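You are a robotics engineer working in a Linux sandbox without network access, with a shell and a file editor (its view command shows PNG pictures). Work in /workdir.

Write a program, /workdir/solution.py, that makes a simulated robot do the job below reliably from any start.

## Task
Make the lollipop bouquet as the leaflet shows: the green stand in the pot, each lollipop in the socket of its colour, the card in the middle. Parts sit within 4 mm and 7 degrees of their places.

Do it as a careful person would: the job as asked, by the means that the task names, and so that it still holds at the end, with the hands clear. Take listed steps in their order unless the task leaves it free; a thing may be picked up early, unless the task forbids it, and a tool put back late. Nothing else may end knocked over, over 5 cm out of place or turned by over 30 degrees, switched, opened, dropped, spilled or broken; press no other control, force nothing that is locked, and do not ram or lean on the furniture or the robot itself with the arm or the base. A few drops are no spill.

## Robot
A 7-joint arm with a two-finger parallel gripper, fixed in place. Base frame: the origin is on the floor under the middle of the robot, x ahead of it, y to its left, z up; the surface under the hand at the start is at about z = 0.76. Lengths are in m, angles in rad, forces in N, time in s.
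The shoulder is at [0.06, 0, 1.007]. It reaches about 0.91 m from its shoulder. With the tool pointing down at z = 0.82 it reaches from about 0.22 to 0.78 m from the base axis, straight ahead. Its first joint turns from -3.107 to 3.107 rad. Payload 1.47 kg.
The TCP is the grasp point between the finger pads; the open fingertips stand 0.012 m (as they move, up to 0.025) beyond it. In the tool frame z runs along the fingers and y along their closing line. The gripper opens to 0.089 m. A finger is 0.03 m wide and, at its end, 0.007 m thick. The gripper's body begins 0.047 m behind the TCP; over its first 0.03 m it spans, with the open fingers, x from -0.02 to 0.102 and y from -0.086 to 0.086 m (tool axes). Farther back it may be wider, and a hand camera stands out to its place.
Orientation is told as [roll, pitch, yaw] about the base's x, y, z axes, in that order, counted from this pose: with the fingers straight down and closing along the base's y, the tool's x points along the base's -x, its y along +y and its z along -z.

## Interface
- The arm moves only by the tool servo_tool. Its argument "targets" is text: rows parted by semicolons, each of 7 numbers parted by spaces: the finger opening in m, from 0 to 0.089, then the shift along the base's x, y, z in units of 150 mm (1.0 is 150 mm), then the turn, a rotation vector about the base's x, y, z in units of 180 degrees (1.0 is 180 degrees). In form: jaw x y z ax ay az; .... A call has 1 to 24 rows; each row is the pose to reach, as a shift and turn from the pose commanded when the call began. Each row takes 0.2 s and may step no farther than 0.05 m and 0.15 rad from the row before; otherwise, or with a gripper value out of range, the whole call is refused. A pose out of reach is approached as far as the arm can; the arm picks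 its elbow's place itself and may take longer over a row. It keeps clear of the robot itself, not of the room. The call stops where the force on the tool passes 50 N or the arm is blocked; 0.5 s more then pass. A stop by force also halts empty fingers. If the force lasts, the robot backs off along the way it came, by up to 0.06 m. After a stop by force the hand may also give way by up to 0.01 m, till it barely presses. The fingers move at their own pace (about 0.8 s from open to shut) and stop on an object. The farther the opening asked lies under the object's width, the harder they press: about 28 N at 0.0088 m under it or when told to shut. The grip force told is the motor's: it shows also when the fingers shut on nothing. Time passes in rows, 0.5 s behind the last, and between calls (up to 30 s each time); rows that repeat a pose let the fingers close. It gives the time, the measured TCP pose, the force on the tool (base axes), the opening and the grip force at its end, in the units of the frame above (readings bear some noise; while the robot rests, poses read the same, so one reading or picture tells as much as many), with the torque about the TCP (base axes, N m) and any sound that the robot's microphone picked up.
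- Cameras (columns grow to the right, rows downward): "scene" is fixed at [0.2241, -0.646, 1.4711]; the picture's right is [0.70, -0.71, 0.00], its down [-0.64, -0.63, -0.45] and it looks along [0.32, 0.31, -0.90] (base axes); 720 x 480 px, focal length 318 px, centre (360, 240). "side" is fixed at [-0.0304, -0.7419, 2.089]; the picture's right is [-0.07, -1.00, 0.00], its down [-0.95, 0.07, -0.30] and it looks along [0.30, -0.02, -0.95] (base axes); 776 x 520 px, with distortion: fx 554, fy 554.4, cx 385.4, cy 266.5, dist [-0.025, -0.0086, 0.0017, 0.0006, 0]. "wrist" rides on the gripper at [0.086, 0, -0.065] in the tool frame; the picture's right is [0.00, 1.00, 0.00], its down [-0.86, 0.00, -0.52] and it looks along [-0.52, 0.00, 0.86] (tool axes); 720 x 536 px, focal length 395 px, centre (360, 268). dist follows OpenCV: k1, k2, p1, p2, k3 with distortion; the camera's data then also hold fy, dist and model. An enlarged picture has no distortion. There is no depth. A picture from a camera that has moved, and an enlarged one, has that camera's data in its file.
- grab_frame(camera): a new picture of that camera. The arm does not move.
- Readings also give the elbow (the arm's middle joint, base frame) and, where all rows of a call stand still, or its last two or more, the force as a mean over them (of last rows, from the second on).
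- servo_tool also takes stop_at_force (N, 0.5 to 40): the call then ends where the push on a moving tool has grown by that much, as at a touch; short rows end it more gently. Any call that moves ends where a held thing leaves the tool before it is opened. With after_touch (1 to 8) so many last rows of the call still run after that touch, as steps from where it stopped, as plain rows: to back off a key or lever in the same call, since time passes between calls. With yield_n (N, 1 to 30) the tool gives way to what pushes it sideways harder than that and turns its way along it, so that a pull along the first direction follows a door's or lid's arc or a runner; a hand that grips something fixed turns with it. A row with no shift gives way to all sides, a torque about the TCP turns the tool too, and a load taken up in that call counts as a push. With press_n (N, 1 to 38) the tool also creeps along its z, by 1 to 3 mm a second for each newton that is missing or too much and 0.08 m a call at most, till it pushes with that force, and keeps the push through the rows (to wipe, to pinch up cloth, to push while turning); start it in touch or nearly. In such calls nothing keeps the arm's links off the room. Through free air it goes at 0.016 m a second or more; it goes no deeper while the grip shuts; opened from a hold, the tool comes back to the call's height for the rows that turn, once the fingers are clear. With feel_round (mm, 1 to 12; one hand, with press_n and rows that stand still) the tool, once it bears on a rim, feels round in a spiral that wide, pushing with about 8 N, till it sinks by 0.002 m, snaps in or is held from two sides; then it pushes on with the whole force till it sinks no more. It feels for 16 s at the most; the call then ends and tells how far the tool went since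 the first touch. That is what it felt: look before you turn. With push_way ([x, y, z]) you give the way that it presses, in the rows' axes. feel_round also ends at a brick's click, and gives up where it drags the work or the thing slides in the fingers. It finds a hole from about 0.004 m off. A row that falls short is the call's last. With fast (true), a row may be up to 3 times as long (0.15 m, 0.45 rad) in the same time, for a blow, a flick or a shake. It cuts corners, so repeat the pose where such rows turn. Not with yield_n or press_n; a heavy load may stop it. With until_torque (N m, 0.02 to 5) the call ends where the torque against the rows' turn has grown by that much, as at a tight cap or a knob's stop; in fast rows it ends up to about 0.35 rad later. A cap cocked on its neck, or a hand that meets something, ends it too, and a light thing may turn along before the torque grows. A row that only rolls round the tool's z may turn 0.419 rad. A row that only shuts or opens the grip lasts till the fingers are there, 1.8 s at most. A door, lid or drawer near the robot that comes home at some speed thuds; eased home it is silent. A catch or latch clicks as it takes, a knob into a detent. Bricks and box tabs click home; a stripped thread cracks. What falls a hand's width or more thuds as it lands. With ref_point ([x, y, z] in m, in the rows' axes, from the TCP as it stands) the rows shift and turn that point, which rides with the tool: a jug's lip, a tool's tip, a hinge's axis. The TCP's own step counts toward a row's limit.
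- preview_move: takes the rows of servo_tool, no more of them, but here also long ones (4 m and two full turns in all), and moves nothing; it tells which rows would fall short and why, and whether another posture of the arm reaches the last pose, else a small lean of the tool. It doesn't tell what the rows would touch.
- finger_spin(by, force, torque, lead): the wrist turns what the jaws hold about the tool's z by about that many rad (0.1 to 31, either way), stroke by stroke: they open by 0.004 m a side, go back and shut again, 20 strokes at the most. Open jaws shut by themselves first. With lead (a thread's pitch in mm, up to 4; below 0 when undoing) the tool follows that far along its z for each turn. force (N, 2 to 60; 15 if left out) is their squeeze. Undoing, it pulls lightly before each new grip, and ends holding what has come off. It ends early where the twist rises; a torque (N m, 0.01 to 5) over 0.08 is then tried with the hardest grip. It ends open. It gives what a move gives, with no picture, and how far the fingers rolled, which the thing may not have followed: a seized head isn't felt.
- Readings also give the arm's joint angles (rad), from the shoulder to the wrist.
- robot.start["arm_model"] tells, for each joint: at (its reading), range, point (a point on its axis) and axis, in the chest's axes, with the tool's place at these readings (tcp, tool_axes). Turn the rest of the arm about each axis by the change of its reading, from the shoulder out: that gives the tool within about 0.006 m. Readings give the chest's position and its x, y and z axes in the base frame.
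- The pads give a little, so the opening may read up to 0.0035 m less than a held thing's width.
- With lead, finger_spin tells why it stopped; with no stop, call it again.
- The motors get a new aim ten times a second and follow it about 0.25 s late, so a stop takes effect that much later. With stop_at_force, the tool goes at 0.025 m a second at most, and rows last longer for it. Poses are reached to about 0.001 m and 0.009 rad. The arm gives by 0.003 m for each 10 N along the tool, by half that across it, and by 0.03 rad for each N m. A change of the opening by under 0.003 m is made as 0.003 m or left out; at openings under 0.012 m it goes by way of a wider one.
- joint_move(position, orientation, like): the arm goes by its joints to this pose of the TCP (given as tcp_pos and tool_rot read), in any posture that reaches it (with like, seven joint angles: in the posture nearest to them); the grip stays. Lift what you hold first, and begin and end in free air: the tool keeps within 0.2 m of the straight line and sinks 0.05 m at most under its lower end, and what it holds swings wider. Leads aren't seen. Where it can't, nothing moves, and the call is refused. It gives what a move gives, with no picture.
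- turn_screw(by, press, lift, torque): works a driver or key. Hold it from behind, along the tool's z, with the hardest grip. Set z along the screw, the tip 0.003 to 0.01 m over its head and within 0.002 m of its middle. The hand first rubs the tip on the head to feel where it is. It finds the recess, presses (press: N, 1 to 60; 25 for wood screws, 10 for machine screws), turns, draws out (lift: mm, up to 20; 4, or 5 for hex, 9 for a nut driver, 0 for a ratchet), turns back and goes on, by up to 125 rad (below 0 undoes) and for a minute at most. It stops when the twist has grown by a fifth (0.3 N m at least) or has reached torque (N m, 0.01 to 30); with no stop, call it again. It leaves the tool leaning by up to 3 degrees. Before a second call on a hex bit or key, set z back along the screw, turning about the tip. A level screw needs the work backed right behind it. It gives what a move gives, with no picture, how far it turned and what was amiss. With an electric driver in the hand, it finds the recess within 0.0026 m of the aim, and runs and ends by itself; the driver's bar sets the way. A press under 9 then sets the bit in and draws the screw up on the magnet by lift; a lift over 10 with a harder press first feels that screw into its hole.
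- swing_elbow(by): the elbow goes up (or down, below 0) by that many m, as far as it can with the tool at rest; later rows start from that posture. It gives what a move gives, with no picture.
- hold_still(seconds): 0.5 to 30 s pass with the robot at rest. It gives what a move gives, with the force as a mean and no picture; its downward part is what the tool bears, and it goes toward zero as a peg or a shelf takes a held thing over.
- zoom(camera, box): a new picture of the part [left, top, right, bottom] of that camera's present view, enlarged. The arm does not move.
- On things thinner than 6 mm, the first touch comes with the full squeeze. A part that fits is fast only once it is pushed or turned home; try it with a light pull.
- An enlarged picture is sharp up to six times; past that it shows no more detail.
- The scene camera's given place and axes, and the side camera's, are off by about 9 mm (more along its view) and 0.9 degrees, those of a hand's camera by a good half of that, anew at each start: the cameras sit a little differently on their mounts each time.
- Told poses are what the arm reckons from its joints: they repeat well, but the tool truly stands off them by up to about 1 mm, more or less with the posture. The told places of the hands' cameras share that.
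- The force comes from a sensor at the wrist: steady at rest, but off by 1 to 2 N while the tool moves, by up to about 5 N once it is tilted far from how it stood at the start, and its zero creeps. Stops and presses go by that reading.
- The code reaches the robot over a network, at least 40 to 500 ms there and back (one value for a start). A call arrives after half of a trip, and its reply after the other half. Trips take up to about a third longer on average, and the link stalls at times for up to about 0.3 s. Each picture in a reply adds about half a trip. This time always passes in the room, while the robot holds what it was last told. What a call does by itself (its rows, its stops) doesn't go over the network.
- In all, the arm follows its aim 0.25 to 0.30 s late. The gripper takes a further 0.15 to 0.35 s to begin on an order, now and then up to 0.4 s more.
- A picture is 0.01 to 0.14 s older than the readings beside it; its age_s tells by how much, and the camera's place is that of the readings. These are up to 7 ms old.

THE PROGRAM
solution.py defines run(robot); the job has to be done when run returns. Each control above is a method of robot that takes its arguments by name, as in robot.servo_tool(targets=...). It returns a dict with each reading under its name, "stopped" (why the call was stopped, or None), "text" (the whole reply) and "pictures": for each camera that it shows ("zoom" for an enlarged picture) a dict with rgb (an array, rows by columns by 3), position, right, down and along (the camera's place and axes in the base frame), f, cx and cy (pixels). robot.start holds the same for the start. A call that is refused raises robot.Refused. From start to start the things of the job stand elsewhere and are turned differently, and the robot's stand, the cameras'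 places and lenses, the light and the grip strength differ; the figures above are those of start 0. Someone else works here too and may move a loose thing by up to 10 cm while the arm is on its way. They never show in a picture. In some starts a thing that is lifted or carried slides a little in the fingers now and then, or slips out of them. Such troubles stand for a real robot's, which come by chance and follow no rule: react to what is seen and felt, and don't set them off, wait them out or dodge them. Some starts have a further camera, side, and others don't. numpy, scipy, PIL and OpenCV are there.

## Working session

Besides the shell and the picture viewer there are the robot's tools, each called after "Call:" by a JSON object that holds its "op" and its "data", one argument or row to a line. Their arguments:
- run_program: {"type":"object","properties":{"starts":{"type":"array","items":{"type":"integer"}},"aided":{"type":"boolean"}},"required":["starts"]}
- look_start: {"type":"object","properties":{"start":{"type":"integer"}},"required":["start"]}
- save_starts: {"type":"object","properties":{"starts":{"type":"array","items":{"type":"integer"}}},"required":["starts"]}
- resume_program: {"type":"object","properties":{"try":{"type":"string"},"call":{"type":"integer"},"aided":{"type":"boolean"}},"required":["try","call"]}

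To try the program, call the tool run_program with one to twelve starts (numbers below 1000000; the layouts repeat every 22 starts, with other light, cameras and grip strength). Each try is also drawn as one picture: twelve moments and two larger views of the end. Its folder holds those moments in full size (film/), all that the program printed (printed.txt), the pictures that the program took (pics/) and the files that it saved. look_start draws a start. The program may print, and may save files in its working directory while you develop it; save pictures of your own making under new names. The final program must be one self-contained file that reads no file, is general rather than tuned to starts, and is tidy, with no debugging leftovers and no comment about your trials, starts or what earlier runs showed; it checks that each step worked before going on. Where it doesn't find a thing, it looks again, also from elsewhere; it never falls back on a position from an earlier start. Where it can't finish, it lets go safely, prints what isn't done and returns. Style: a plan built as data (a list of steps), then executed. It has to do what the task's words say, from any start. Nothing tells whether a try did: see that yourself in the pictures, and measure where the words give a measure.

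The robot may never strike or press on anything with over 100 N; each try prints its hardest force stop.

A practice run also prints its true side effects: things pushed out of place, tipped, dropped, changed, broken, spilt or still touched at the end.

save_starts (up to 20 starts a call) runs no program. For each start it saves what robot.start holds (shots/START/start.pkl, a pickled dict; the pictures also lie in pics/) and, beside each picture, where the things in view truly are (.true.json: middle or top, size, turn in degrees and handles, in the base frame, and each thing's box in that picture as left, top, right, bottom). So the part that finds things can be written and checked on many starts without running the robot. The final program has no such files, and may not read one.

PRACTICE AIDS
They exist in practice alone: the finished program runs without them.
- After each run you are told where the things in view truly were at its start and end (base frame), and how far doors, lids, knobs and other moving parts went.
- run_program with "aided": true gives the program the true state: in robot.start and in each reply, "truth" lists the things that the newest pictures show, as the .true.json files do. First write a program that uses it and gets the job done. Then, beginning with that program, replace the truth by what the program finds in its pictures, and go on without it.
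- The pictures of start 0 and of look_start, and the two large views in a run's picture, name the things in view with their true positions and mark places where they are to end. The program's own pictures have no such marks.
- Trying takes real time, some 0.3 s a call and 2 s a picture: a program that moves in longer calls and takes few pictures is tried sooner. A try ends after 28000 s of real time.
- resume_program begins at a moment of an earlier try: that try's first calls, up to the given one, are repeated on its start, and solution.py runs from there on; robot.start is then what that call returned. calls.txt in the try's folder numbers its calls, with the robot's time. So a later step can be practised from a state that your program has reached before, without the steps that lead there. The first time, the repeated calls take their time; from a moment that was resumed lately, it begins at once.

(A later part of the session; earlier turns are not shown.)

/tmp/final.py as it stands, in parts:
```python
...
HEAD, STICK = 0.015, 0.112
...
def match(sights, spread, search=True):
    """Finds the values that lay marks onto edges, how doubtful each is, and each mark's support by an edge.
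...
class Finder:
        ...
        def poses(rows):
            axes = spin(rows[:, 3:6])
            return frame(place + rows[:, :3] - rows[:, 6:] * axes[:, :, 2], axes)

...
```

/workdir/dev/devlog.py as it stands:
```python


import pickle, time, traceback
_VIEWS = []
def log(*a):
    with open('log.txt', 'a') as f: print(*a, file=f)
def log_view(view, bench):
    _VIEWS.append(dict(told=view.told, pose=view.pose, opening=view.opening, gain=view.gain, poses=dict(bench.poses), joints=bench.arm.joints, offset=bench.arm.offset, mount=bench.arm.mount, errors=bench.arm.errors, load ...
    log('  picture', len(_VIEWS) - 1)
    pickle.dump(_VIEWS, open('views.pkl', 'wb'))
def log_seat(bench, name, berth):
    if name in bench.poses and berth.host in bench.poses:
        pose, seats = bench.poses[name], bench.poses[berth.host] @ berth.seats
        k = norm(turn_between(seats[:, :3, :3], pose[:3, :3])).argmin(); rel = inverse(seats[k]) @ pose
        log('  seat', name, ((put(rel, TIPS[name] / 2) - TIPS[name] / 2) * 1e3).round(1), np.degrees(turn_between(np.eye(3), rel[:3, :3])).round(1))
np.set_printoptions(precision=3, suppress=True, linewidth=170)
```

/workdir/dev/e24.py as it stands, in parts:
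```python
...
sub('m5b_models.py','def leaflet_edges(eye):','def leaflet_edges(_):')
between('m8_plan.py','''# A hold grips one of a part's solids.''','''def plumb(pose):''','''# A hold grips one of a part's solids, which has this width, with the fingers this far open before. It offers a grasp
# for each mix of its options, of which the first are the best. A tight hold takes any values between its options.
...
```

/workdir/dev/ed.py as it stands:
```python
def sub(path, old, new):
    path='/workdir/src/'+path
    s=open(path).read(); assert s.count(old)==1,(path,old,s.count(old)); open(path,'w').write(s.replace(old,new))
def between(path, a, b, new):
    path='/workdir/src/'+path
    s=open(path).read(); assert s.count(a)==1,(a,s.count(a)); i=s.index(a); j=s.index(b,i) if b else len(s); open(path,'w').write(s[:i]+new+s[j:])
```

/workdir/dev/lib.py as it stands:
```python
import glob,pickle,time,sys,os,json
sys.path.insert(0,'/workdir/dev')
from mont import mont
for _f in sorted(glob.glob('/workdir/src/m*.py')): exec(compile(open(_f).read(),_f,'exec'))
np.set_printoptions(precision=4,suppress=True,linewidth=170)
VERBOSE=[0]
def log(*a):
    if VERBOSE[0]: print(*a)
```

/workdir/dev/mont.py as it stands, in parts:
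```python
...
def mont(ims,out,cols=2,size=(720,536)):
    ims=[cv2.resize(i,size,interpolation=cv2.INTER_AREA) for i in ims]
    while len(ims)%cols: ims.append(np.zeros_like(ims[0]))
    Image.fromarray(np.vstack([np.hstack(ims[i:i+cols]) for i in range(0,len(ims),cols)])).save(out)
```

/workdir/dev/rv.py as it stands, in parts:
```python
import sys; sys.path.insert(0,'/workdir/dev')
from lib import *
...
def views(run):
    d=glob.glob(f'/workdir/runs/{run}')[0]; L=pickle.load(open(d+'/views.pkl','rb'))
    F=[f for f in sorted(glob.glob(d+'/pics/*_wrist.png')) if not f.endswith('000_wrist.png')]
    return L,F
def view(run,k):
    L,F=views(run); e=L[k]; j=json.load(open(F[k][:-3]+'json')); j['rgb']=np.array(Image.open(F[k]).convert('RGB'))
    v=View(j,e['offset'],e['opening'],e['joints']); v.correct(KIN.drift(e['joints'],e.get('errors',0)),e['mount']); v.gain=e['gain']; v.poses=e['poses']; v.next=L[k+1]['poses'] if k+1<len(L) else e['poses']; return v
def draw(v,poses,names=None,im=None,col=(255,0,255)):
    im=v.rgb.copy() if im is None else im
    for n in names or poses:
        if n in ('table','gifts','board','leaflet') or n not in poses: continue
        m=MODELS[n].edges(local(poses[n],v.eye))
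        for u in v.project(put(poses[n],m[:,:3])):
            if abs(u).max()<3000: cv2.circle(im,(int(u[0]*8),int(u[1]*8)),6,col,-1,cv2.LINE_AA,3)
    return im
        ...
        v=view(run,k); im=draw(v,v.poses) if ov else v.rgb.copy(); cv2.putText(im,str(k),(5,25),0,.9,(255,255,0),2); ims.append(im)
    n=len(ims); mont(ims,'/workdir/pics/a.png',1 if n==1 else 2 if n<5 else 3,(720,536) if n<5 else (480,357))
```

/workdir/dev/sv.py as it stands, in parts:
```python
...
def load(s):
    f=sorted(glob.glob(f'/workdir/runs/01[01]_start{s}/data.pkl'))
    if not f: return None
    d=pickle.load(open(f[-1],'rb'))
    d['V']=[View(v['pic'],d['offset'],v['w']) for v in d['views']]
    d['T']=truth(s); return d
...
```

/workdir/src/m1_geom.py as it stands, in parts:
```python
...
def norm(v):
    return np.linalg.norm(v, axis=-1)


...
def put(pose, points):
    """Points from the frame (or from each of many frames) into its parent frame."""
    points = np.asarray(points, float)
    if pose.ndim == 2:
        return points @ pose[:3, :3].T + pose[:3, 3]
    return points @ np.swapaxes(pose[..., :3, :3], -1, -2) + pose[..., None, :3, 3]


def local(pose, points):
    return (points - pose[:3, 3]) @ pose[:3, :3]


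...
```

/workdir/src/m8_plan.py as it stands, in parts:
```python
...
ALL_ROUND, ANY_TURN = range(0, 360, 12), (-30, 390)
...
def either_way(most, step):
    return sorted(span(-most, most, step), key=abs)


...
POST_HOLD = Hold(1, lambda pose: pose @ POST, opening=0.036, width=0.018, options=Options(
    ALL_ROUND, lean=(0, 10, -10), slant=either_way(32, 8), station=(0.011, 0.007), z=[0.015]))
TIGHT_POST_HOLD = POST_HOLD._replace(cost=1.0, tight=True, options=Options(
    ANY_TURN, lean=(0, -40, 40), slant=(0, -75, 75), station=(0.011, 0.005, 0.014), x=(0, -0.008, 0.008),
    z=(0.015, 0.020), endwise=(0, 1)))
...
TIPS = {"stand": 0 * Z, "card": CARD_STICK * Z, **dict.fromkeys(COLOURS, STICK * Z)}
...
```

```bash
cd /workdir; python3 dev/sum.py '026*' | cut -c1-700; awk '/== carry orange/{f=1} f' runs/026_start75/log.txt | grep -v "track\|jump off" | head -40 | cut -c1-170; awk '/== carry stand/{f=1} f' runs/026_start76/log.txt | grep "held\|== carry\|Trouble:" | head -30 | cut -c1-150
```

```text
026_start49  | stand>pot h1 1.0/3.75 ok | yellow>stand h0 0.46/2.96 refit:stand,0.87,17 ok moved:yellow,4.8 | orange>stand h0 1.0/3.77 ok | red>board h0 0.76/0.17 ok moved:red,6.3 | blue>stand h0 0.34/1.37 ok | purple>stand h0 0.12/1.81 ok | red>stand h0 1.0/3.89 ok | card>stand h1 1.0/2.98 ok | turn 37.4
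026_start52  | stand>pot h1 1.0/3.76 ok | blue>stand h0 0.78/3.57 ok | purple>stand h0 0.46/2.61 ok | red>board h0 0.5/3.33 ok | yellow>stand h1 0.82/1.3 ok | orange>board h0 1.0/3.15 ok | red>stand h0 0.97/3.84 ok | orange>stand h0 0.88/3.19 ok | card>stand h1 1.0/3.07 ok | turn -37.0
026_start66  | stand>pot h1 1.0/3.81 ok | red>stand h0 1.0/3.91 ok | orange>stand h0 1.0/3.18 ok | purple>stand h0 1.0/3.83 ok | yellow>board h0 1.0/3.85 ok | blue>board h0 1.0/3.91 ok | yellow>stand h0 0.94/3.72 ok | blue>stand h0 0.64/2.54 ok | card>stand h1 1.0/3.07 ok | turn -35.0
026_start67  | yellow>board h1 0.65/1.74 ok moved:yellow,5.5 | orange>board h0 1.0/3.54 ok | stand>pot h1 1.0/3.88 ok | yellow>stand h0 1.0/3.42 ok | blue>stand h0 0.3/2.85 ok | orange>stand h0 0.96/3.64 refit:stand,0.0,1 ok | red>stand h0 0.12/1.71 ok | purple>stand h0 0.32/1.42 ok | card>stand h1 1.0/3.05 ok | turn -36.3
026_start73  | stand>pot h1 1.0/3.63 ok | red>stand h0 1.0/3.75 ok | yellow>stand h0 1.0/3.15 ok | blue>stand h0 0.15/2.79 refit:stand,0.88,28 SHORT31.5 ok | orange>stand h0 1.0/3.42 ok | purple>stand h0 1.0/3.67 ok | card>stand h1 0.62/2.08 refit:stand,0.89,11 ok | turn 17.1
026_start75  | blue>board h1 0.58/0.91 turned9.3 ok moved:blue,7.8 | stand>pot h1 1.0/3.87 held0.28 !the stand does not show in the fingers ok | stand>pot h1 1.0/3.96 ok | red>stand h0 0.47/3.16 ok | blue>stand h0 1.0/3.92 ok | yellow>board h0 0.3/-0.03 turned4.2 ok refit:yellow,0.56,102 | orange>stand h0 0.14/1.37 SLIP@473.5 !the orange lollipop left the fingers !the orange lollipop left the fingers !the orange lollipop was not found | purple>board h0 0.93/1.39 ok | yellow>stand h0 0.98/3.59 ok | purple>stand h0 1.0/3.51 ok !the orange lollipop was not found !the orange lollipop was not found !the orange lollipop was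 not found !the orange lollipop was not found !the orange lollipop was not 
026_start76  | yellow>board h0 0.13/2.52 ok | stand>pot h1 1.0/3.69 turned9.7 !the stand cannot be brought to its place as it is held ok | stand>pot h1 1.0/3.72 turned9.7 !the stand cannot be brought to its place as it is held ok | stand>pot h1 1.0/3.72 turned9.7 !the stand cannot be brought to its place as it is held ok | stand>pot h1 1.0/3.75 ok | yellow>stand h0 1.0/3.95 ok | blue>stand h0 1.0/3.52 ok | orange>stand h0 0.37/2.35 ok | purple>stand h0 1.0/3.89 ok | red>board h0 0.68/1.33 ok | red>stand h0 1.0/3.85 ok | card>stand h1 1.0/2.65 refit:stand,0.0,1 refit:stand,0.0,1 ok
026_start91  | yellow>board h1 0.38/-0.4 ok | stand>pot h1 1.0/3.81 ok | red>stand h0 1.0/3.89 ok | yellow>stand h0 1.0/3.34 moved:yellow,5.2 ok | blue>stand h0 0.11/2.64 refit:stand,0.0,1 refit:stand,0.84,16 ok | orange>stand h0 1.0/3.1 ok | purple>stand h0 0.18/3.01 ok | card>stand h1 1.0/3.07 ok | turn -35.7
== carry orange stand 0 0.046 0.14 1.37
    . 454.6 [ 396.   118.  1047.6] 0.0456 0.1 [0.5 0.4 1.6]  
route 3 [47. 19.] 0 0.06 3
    . 455.8 [ 371.5  110.8 1047.7] 0.0456 0.0 [0.1 0.3 1.9]  
    . 457.7 [336.9 185.1 882.8] 0.0456 0.0 [0.2 1.  1.6]  
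    . 458.9 [358.9 197.  883.2] 0.0456 0.1 [0.2 0.2 1.5]  
  picture 62
  refit orange 0.88 116 [-0.8 -0.1 -0.1] [-0.1 -0.5  0. ]
    . 462.5 [364.2 199.7 838.5] 0.0456 0.1 [0.3 0.7 1.8]  
  picture 63
  refit orange 0.84 116 [-0.6  0.   0.2] [0.  0.1 0. ]
    . 464.4 [363.5 200.6 837.4] 0.0456 0.1 [0.4 0.6 2. ]  
    . 467.9 [368.5 201.8 803. ] 0.0456 0.0 [0.6 0.9 1.9]  
  picture 64
  refit orange 0.82 116 [-0.4 -0.  -0.1] [ 0.   0.2 -0. ]
    . 470.1 [368.5 201.7 803.1] 0.03 27.7 [0.6 0.9 2.3]  
    . 473.5 [368.4 201.7 871.4] 0.0175 0.1 [0.4 0.6 1.7] stopped in row 14: the held thing left the tool; the commanded pose is now the measured one 
Traceback (most recent call last):
  File "solution.py", line 2008, in execute
    step.action(hand, step.part, tries[step])
    ~~~~~~~~~~~^^^^^^^^^^^^^^^^^^^^^^^^^^^^^^
  File "solution.py", line 1948, in place_lollipop
    hand.carry(colour, delivery, berth)
    ~~~~~~~~~~^^^^^^^^^^^^^^^^^^^^^^^^^
  File "solution.py", line 1845, in carry
    self.lift()
    ~~~~~~~~~^^
  File "solution.py", line 1776, in lift
    self.inspect()
    ~~~~~~~~~~~~^^
  File "solution.py", line 1714, in inspect
    raise Lost(f"{title(self.part)} left the fingers")
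<run_path>.Lost: the orange lollipop left the fingers

    . 474.6 [368.6 201.8 871.2] 0.0175 0.0 [0.  0.3 1.6]  
    . 476.3 [368.3 201.4 871.4] 0.0456 0.1 [0.2 0.6 1.5]  
route 0 [-22.  47.] 0.025 0.06 6
    . 477.6 [346.5 189.4 897.2] 0.0456 0.1 [0.7 0.7 1.7]  
    . 479.8 [297.3 225.9 939.1] 0.0456 0.2 [0.3 0.4 1.2]  
    . 482.0 [247.4 262.3 982.1] 0.0456 0.1 [-0.5 -1.   0.7]  
== carry stand pot 1 0.036 1.0 3.69
  held stand 0.83 169 at [-4.6 -0.4 66.5] tip [-4.6 -0.4 66.5] turn [-9.7 -4.   5.1]
    raise Trouble(f"{title(name)} cannot be brought to its place as it is held")
<run_path>.Trouble: the stand cannot be brought to its place as it is held
  held stand 0.84 338 at [-4.6 -0.3 66.5] tip [-4.6 -0.3 66.5] turn [-0. -0. -0.]
== carry stand pot 1 0.036 1.0 3.72
  held stand 0.82 169 at [-4.3 -0.3 66.1] tip [-4.3 -0.3 66.1] turn [-9.7 -4.   5.2]
    raise Trouble(f"{title(name)} cannot be brought to its place as it is held")
<run_path>.Trouble: the stand cannot be brought to its place as it is held
  held stand 0.82 338 at [-4.3 -0.3 66.1] tip [-4.3 -0.3 66.1] turn [ 0. -0.  0.]
== carry stand pot 1 0.036 1.0 3.72
  held stand 0.84 169 at [-3.9 -0.4 66.9] tip [-3.9 -0.4 66.9] turn [-9.7 -4.1  5.2]
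    raise Trouble(f"{title(name)} cannot be brought to its place as it is held")
<run_path>.Trouble: the stand cannot be brought to its place as it is held
  held stand 0.83 338 at [-3.9 -0.4 66.9] tip [-3.9 -0.4 66.9] turn [-0.  0. -0.]
== carry stand pot 1 0.036 1.0 3.75
  held stand 0.9 175 at [ 7.9  0.1 71.6] tip [ 7.9  0.1 71.6] turn [-0. -0.  0.]
  held stand 0.88 348 at [ 7.9  0.1 71.6] tip [ 7.9  0.1 71.6] turn [ 0. -0.  0.]
  held stand 0.86 348 at [ 7.9  0.1 71.5] tip [ 7.9  0.1 71.5] turn [0. 0. 0.]
  held stand 0.8 158 at [ 8.   0.1 71.4] tip [ 8.   0.1 71.4] turn [-0.   0.1  0.1]
== carry yellow stand 0 0.046 1.0 3.95
  held yellow 0.8 118 at [-7.7 -0.1 15.5] tip [ 52.9 -45.   98.3] turn [-0.2 -0.   0.2]
  held yellow 0.78 236 at [-7.7 -0.  15.5] tip [ 52.9 -45.   98.3] turn [-0. -0. -0.]
  held yellow 0.77 234 at [-7.9  0.  15.7] tip [ 52.7 -45.   98.4] turn [ 0.   0.  -0.1]
  held yellow 0.74 92 at [-8.5  0.  16.2] tip [ 52.1 -45.3  98.8] turn [ 0.1 -0.  -0.1]
== carry blue stand 0 0.046 1.0 3.52
  held blue 0.85 115 at [-7.4  0.1 16.1] tip [51.8 46.1 99.3] turn [-0.4 -0.1  0.2]
  held blue 0.85 230 at [-7.6  0.1 16.4] tip [51.8 46.2 99.4] turn [-0.   0.1  0. ]
  held blue 0.85 230 at [-7.7  0.1 16.5] tip [51.7 46.3 99.5] turn [-0.  0.  0.]
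  held blue 0.83 92 at [-8.4  0.  17.2] tip [51.8 46.5 99.6] turn [-0.1  0.5  0.1]
```

```bash
cd /workdir && rm -f pics/a.png; grep -n -i "thud" runs/026_start75/log.txt | cut -c1-200; grep -il "thud" runs/*/log.txt | head -20; awk '/== carry stand/{f=1} f' runs/026_start76/log.txt | grep -m8 "picture\|    \. .* 2[0-9]\.[0-9] " | cut -c1-120; python3 - <<'E'
import sys; sys.path.insert(0,'/workdir/dev')
from rv import *
ims=[]
t=open('/workdir/runs/026_start76/log.txt').read(); k=int(t.split('== carry stand')[1].split('picture ')[1].split()[0])
for run,j in (('026_start75',62),('026_start75',64),('026_start75',67),('026_start76',k+2),('026_start76',k+3)):
    v=view(run,j); ims.append(v.rgb.copy())
ims.append(draw(v,v.next,['stand']))
v=view('026_start75',62); print(local(v.poses['table'],put(v.poses['orange'],[0*Z,STICK*Z])))
mont(ims,'/workdir/pics/a.png',3,(640,476))
E
```

```text
  picture 12
  picture 13
  picture 14
    . 95.0 [ 350.6 -440.3  841.2] 0.0168 27.7 [-0.2  1.3  6.7]  
    . 99.0 [ 349.9 -439.3  916.9] 0.0168 27.4 [ 0.1 -0.2 -0.7]  
  picture 15
    . 100.2 [ 350.  -439.2  916.6] 0.0168 27.9 [ 0.1 -0.2 -0.7]  
    . 101.7 [ 364.5 -458.8  907.1] 0.0168 27.8 [ 0.2 -0.2 -0.8]  
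[[-0.1247 -0.0974  0.0152]
 [-0.2353 -0.1114  0.0046]]
```

View /workdir/pics/a.png

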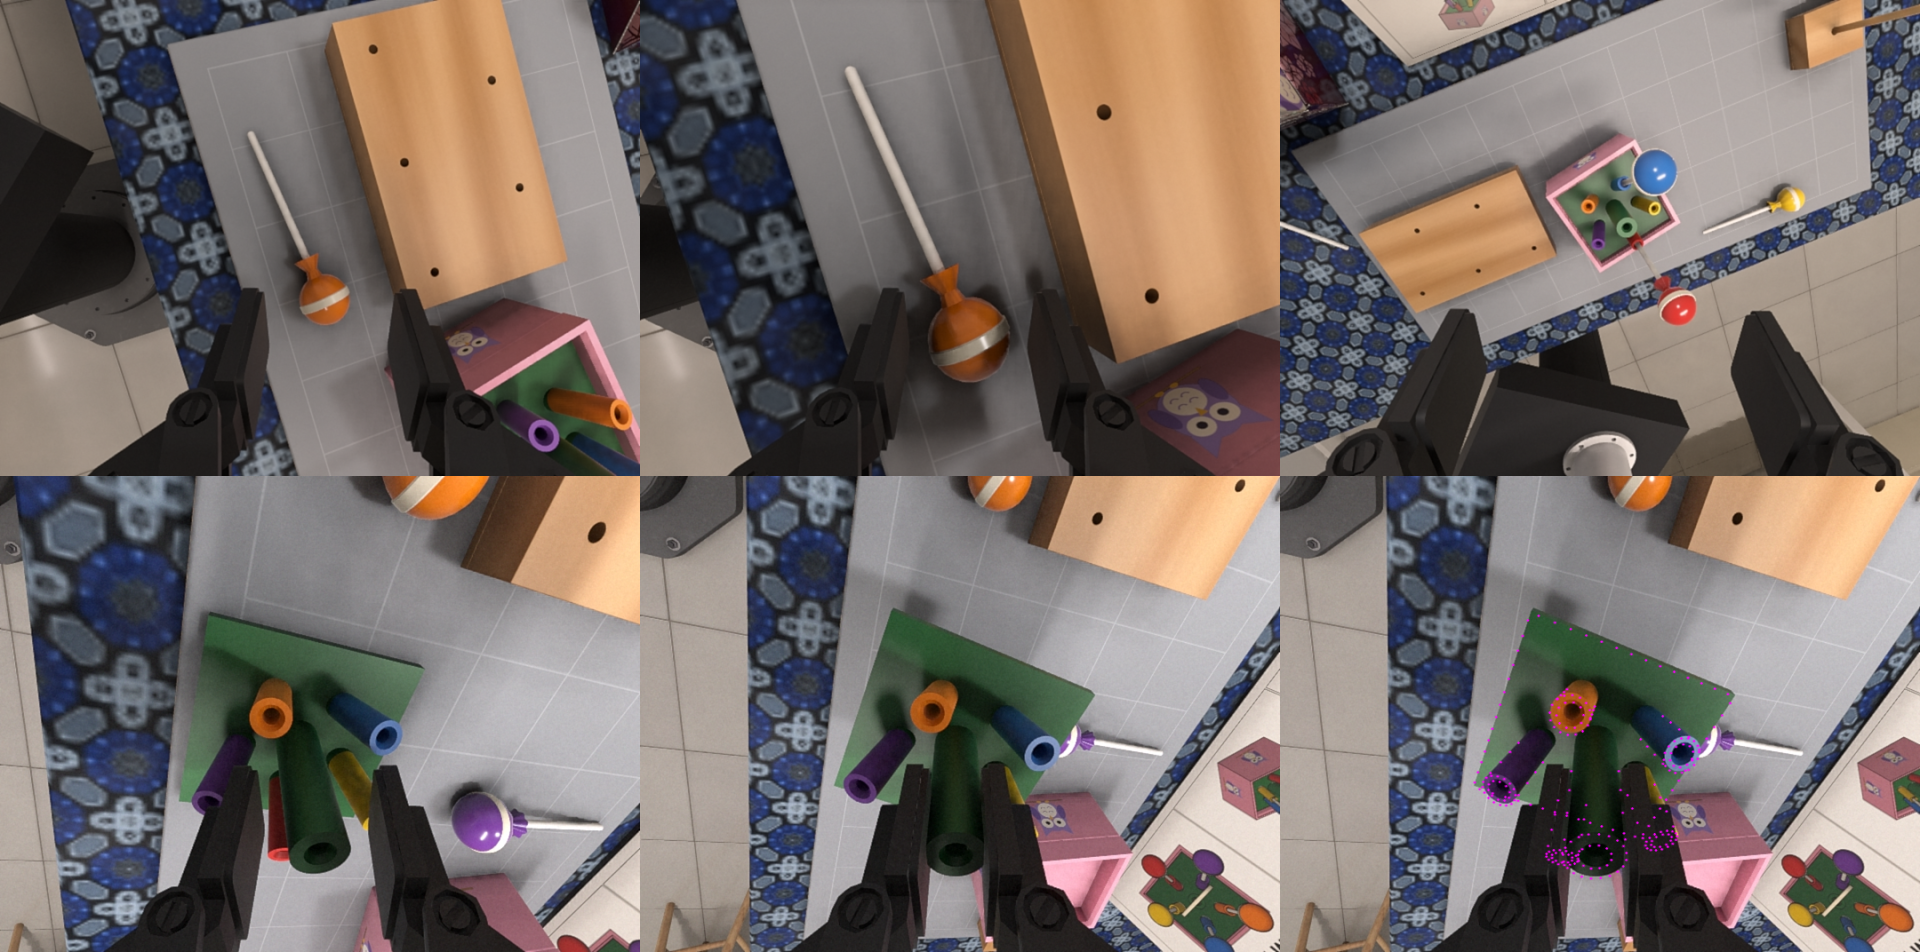

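```bash
cd /workdir/dev && cat > e25.py <<'E'
from ed import *
sub('m8_plan.py','''    ALL_ROUND, lean=(0, 10, -10), slant=either_way(32, 8), station''','''    ALL_ROUND, slant=either_way(32, 8), station''')
sub('m8_plan.py','''ANY_TURN, lean=(0, -40, 40), slant=(0, -75, 75)''','''ANY_TURN, lean=(0, -10, 10), slant=(0, -85, 85)''')
E
python3 e25.py; cd ..; python3 - <<'E'
import sys; sys.path.insert(0,'/workdir/dev')
from rv import *
import re
np.set_printoptions(precision=0)
for d in sorted(glob.glob('/workdir/runs/0[12]*')):
    try: lines=open(d+'/log.txt').read().split('\n'); L=pickle.load(open(d+'/views.pkl','rb'))
    except Exception: continue
    k=0; name=None; z0=None
    for i,l in enumerate(lines):
        if l.startswith('  picture'): k=int(l.split()[1])
        if l.startswith('== carry'): name=l.split()[2]; hold=l.split()[4]; k0=k+1; z0=None
        m=re.match(r'    \. ([\d.]+) \[(.*?)\] ([\d.]+) ([\d.]+)',l)
        if m:
            p=np.array(m[2].split(),float)
            if z0 is None and float(m[4])>10: z0=p
            if 'left the tool' in l and z0 is not None:
                try:
                    T=L[k0]['poses'].get('table'); a=L[k0]['poses'][name]
                    b=next((e['poses'].get(name) for e in L[k+8:k+16] if name in e['poses']),None)
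                    f=lambda q: local(T,put(q,[0*Z,TIPS[name]]))[:,:2].ravel()*1e3
                    print(d.split('/')[-1],name,'h'+hold,'moved',p-z0,'from',f(a),'to',None if b is None else f(b), None if b is None else round(norm((a-b)[:3,3])*1e3))
                except Exception as e: print(d,name,'?',e)
E
```

```text
014_start0 orange h0 moved [-0.  0. 62.] from [-316. -182. -339.  -73.] to [-314. -185. -345.  -78.] 5
014_start0 yellow h0 moved [-539. -275.   33.] from [-429.   81. -362.   -8.] to [ 147. -113.  256.  -90.] 608
016_start6 yellow h1 moved [-544. -299.   20.] from [-345.  143. -356.   32.] to [281. -97. 179. -51.] 670
017_start44 blue h0 moved [32. 42. 70.] from [  19.  -81.   42. -189.] to [  18. -119.  115. -171.] 38
017_start44 blue h0 moved [ 51. -28. 277.] from [  99. -116.  211. -112.] to [ 16. -24. -94. -41.] 123
018_start23 stand h1 moved [ 1. -1. 52.] from [287. -78. 287. -78.] to [287. -78. 287. -78.] 0
018_start23 stand h1 moved [-0.  0. 30.] from [286. -78. 286. -78.] to [288. -78. 288. -78.] 2
018_start25 purple h0 moved [-0. -0. 49.] from [-189.  -91. -300.  -98.] to [-178.  -81. -289.  -84.] 16
020_start69 blue h0 moved [ 0. -1. 39.] from [-232.   89. -147.  160.] to [-201.   77. -154.  177.] 33
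022_start0 stand h1 moved [-0. -0. 51.] from [190. -28. 190. -28.] to [192. -23. 192. -23.] 6
022_start11 stand h1 moved [ 0. -1. 54.] from [267. -45. 267. -45.] to [266. -48. 266. -48.] 3
022_start5 card h1 moved [-7. 27. 48.] from [-133.   17.    6.   85.] to [-140.    9.    3.   69.] 10
023_start46 blue h1 moved [ 0. -1. 38.] from [ 11.  51. -97.  79.] to [   5.   53. -103.   81.] 6
023_start48 purple h0 moved [-0.  0. 79.] from [-64.  24.  35.  76.] to [-39.  -8.  49.  61.] 41
026_start75 orange h0 moved [-0.  0. 68.] from [-125.  -97. -235. -111.] to None None
```

```bash
cd /workdir && ls && ls src dev && wc -l src/* && cat dev/mk.sh && cat dev/final.py
```

```text
dev
pics
runs
shots
solution.py
src
src_bak_020
src_bak_025
start0
dev:
b1.py
bad.pkl
band.py
base.py
cal.pkl
cases.pkl
crop.py
dbg1.py
dbg2.py
devlog.py
e1.py
e10.py
e11.py
e12.py
e13.py
e14.py
e15.py
e16.py
e17.py
e18.py
e19.py
e2.py
e20.py
e21.py
e22.py
e23.py
e24.py
e25.py
e3.py
e4.py
e5.py
e6.py
e7.py
e8.py
e9.py
ed.py
final.py
g1.py
g1b.py
g2.py
gen.py
geo.py
h1.py
h2.py
h3.py
hook_card.py
hsv.py
ih.py
lib.py
mk.sh
mont.py
p1.py
p2.py
p3.py
p4.py
p5.py
p6.py
p7.py
probe_tip.py
rv.py
sum.py
sum.sh
sv.py
t1.py
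t10.py
t11.py
t12.py
t13.py
t14.py
t15.py
t16.py
t17.py
t18.py
t19.py
t2.py
t20.py
t21.py
t22.py
t23.py
t24.py
t25.py
t3.py
t4.py
t5.py
t6.py
t7.py
t8.py
t9.py
tcard.py
tcov.py
tfind.py
topv.py
tplan.py
worlds.pkl

src:
m0_head.py
m1_geom.py
m2_parts.py
m3_kin.py
m4_view.py
m5_fit.py
m5b_models.py
m6_find.py
m7_arm.py
m8_plan.py
m9_bench.py
m9b_work.py
    15 src/m0_head.py
   196 src/m1_geom.py
    78 src/m2_parts.py
   102 src/m3_kin.py
   130 src/m4_view.py
   167 src/m5_fit.py
   104 src/m5b_models.py
   219 src/m6_find.py
   141 src/m7_arm.py
   331 src/m8_plan.py
   177 src/m9_bench.py
   366 src/m9b_work.py
  2026 total
#!/bin/sh
cd /workdir; cat src/m*.py dev/devlog.py > solution.py; python3 -m py_compile solution.py && python3 -m pyflakes solution.py 2>/dev/null; rm -rf __pycache__
"""Builds the tidy solution: the sources without their logging lines."""
import ast,glob,re,sys,collections
text=''.join(open(f).read() for f in sorted(glob.glob('/workdir/src/m*.py')))
lines=[l for l in text.split('\n') if not re.match(r'\s*log(_view|_seat)?\(',l)]
text='\n'.join(lines); tree=ast.parse(text)
assert not re.search(r'\blog\b|traceback|log_',text)
open(sys.argv[1],'w').write(text)
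for i,l in enumerate(lines,1):
    if len(l)>120: print('long',i,len(l),l.strip()[:70])
    if l!=l.rstrip(): print('trail',i)
words=collections.Counter(re.findall(r'\w+',text))
for n in ast.walk(tree):
    names=[n.name] if isinstance(n,(ast.FunctionDef,ast.ClassDef)) else [n.id] if isinstance(n,ast.Name) and isinstance(n.ctx,ast.Store) else [n.attr] if isinstance(n,ast.Attribute) and isinstance(n.ctx,ast.Store) else [n.asname or n.name] if isinstance(n,ast.alias) else []
    for m in names:
        if words[m]<2 and not m.startswith('_'): print('unused',m)
for f in ast.walk(tree):
    if isinstance(f,ast.FunctionDef):
        load={n.id for n in ast.walk(f) if isinstance(n,ast.Name) and isinstance(n.ctx,ast.Load)}
        for m in {n.id for n in ast.walk(f) if isinstance(n,ast.Name) and isinstance(n.ctx,ast.Store)}|{a.arg for a in f.args.args}:
            if m not in load and m not in('_','self'): print('unused local',f.name,m)
import builtins
defined={n.id for n in ast.walk(tree) if isinstance(n,ast.Name) and isinstance(n.ctx,ast.Store)}|{n.name for n in ast.walk(tree) if isinstance(n,(ast.FunctionDef,ast.ClassDef,ast.ExceptHandler))}|{n.arg for n in ast.walk(tree) if isinstance(n,ast.arg)}|{n.asname or n.name for n in ast.walk(tree) if isinstance(n,ast.alias)}|set(dir(builtins))
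print('undefined',{n.id for n in ast.walk(tree) if isinstance(n,ast.Name)}-defined, len(lines),'lines')
```

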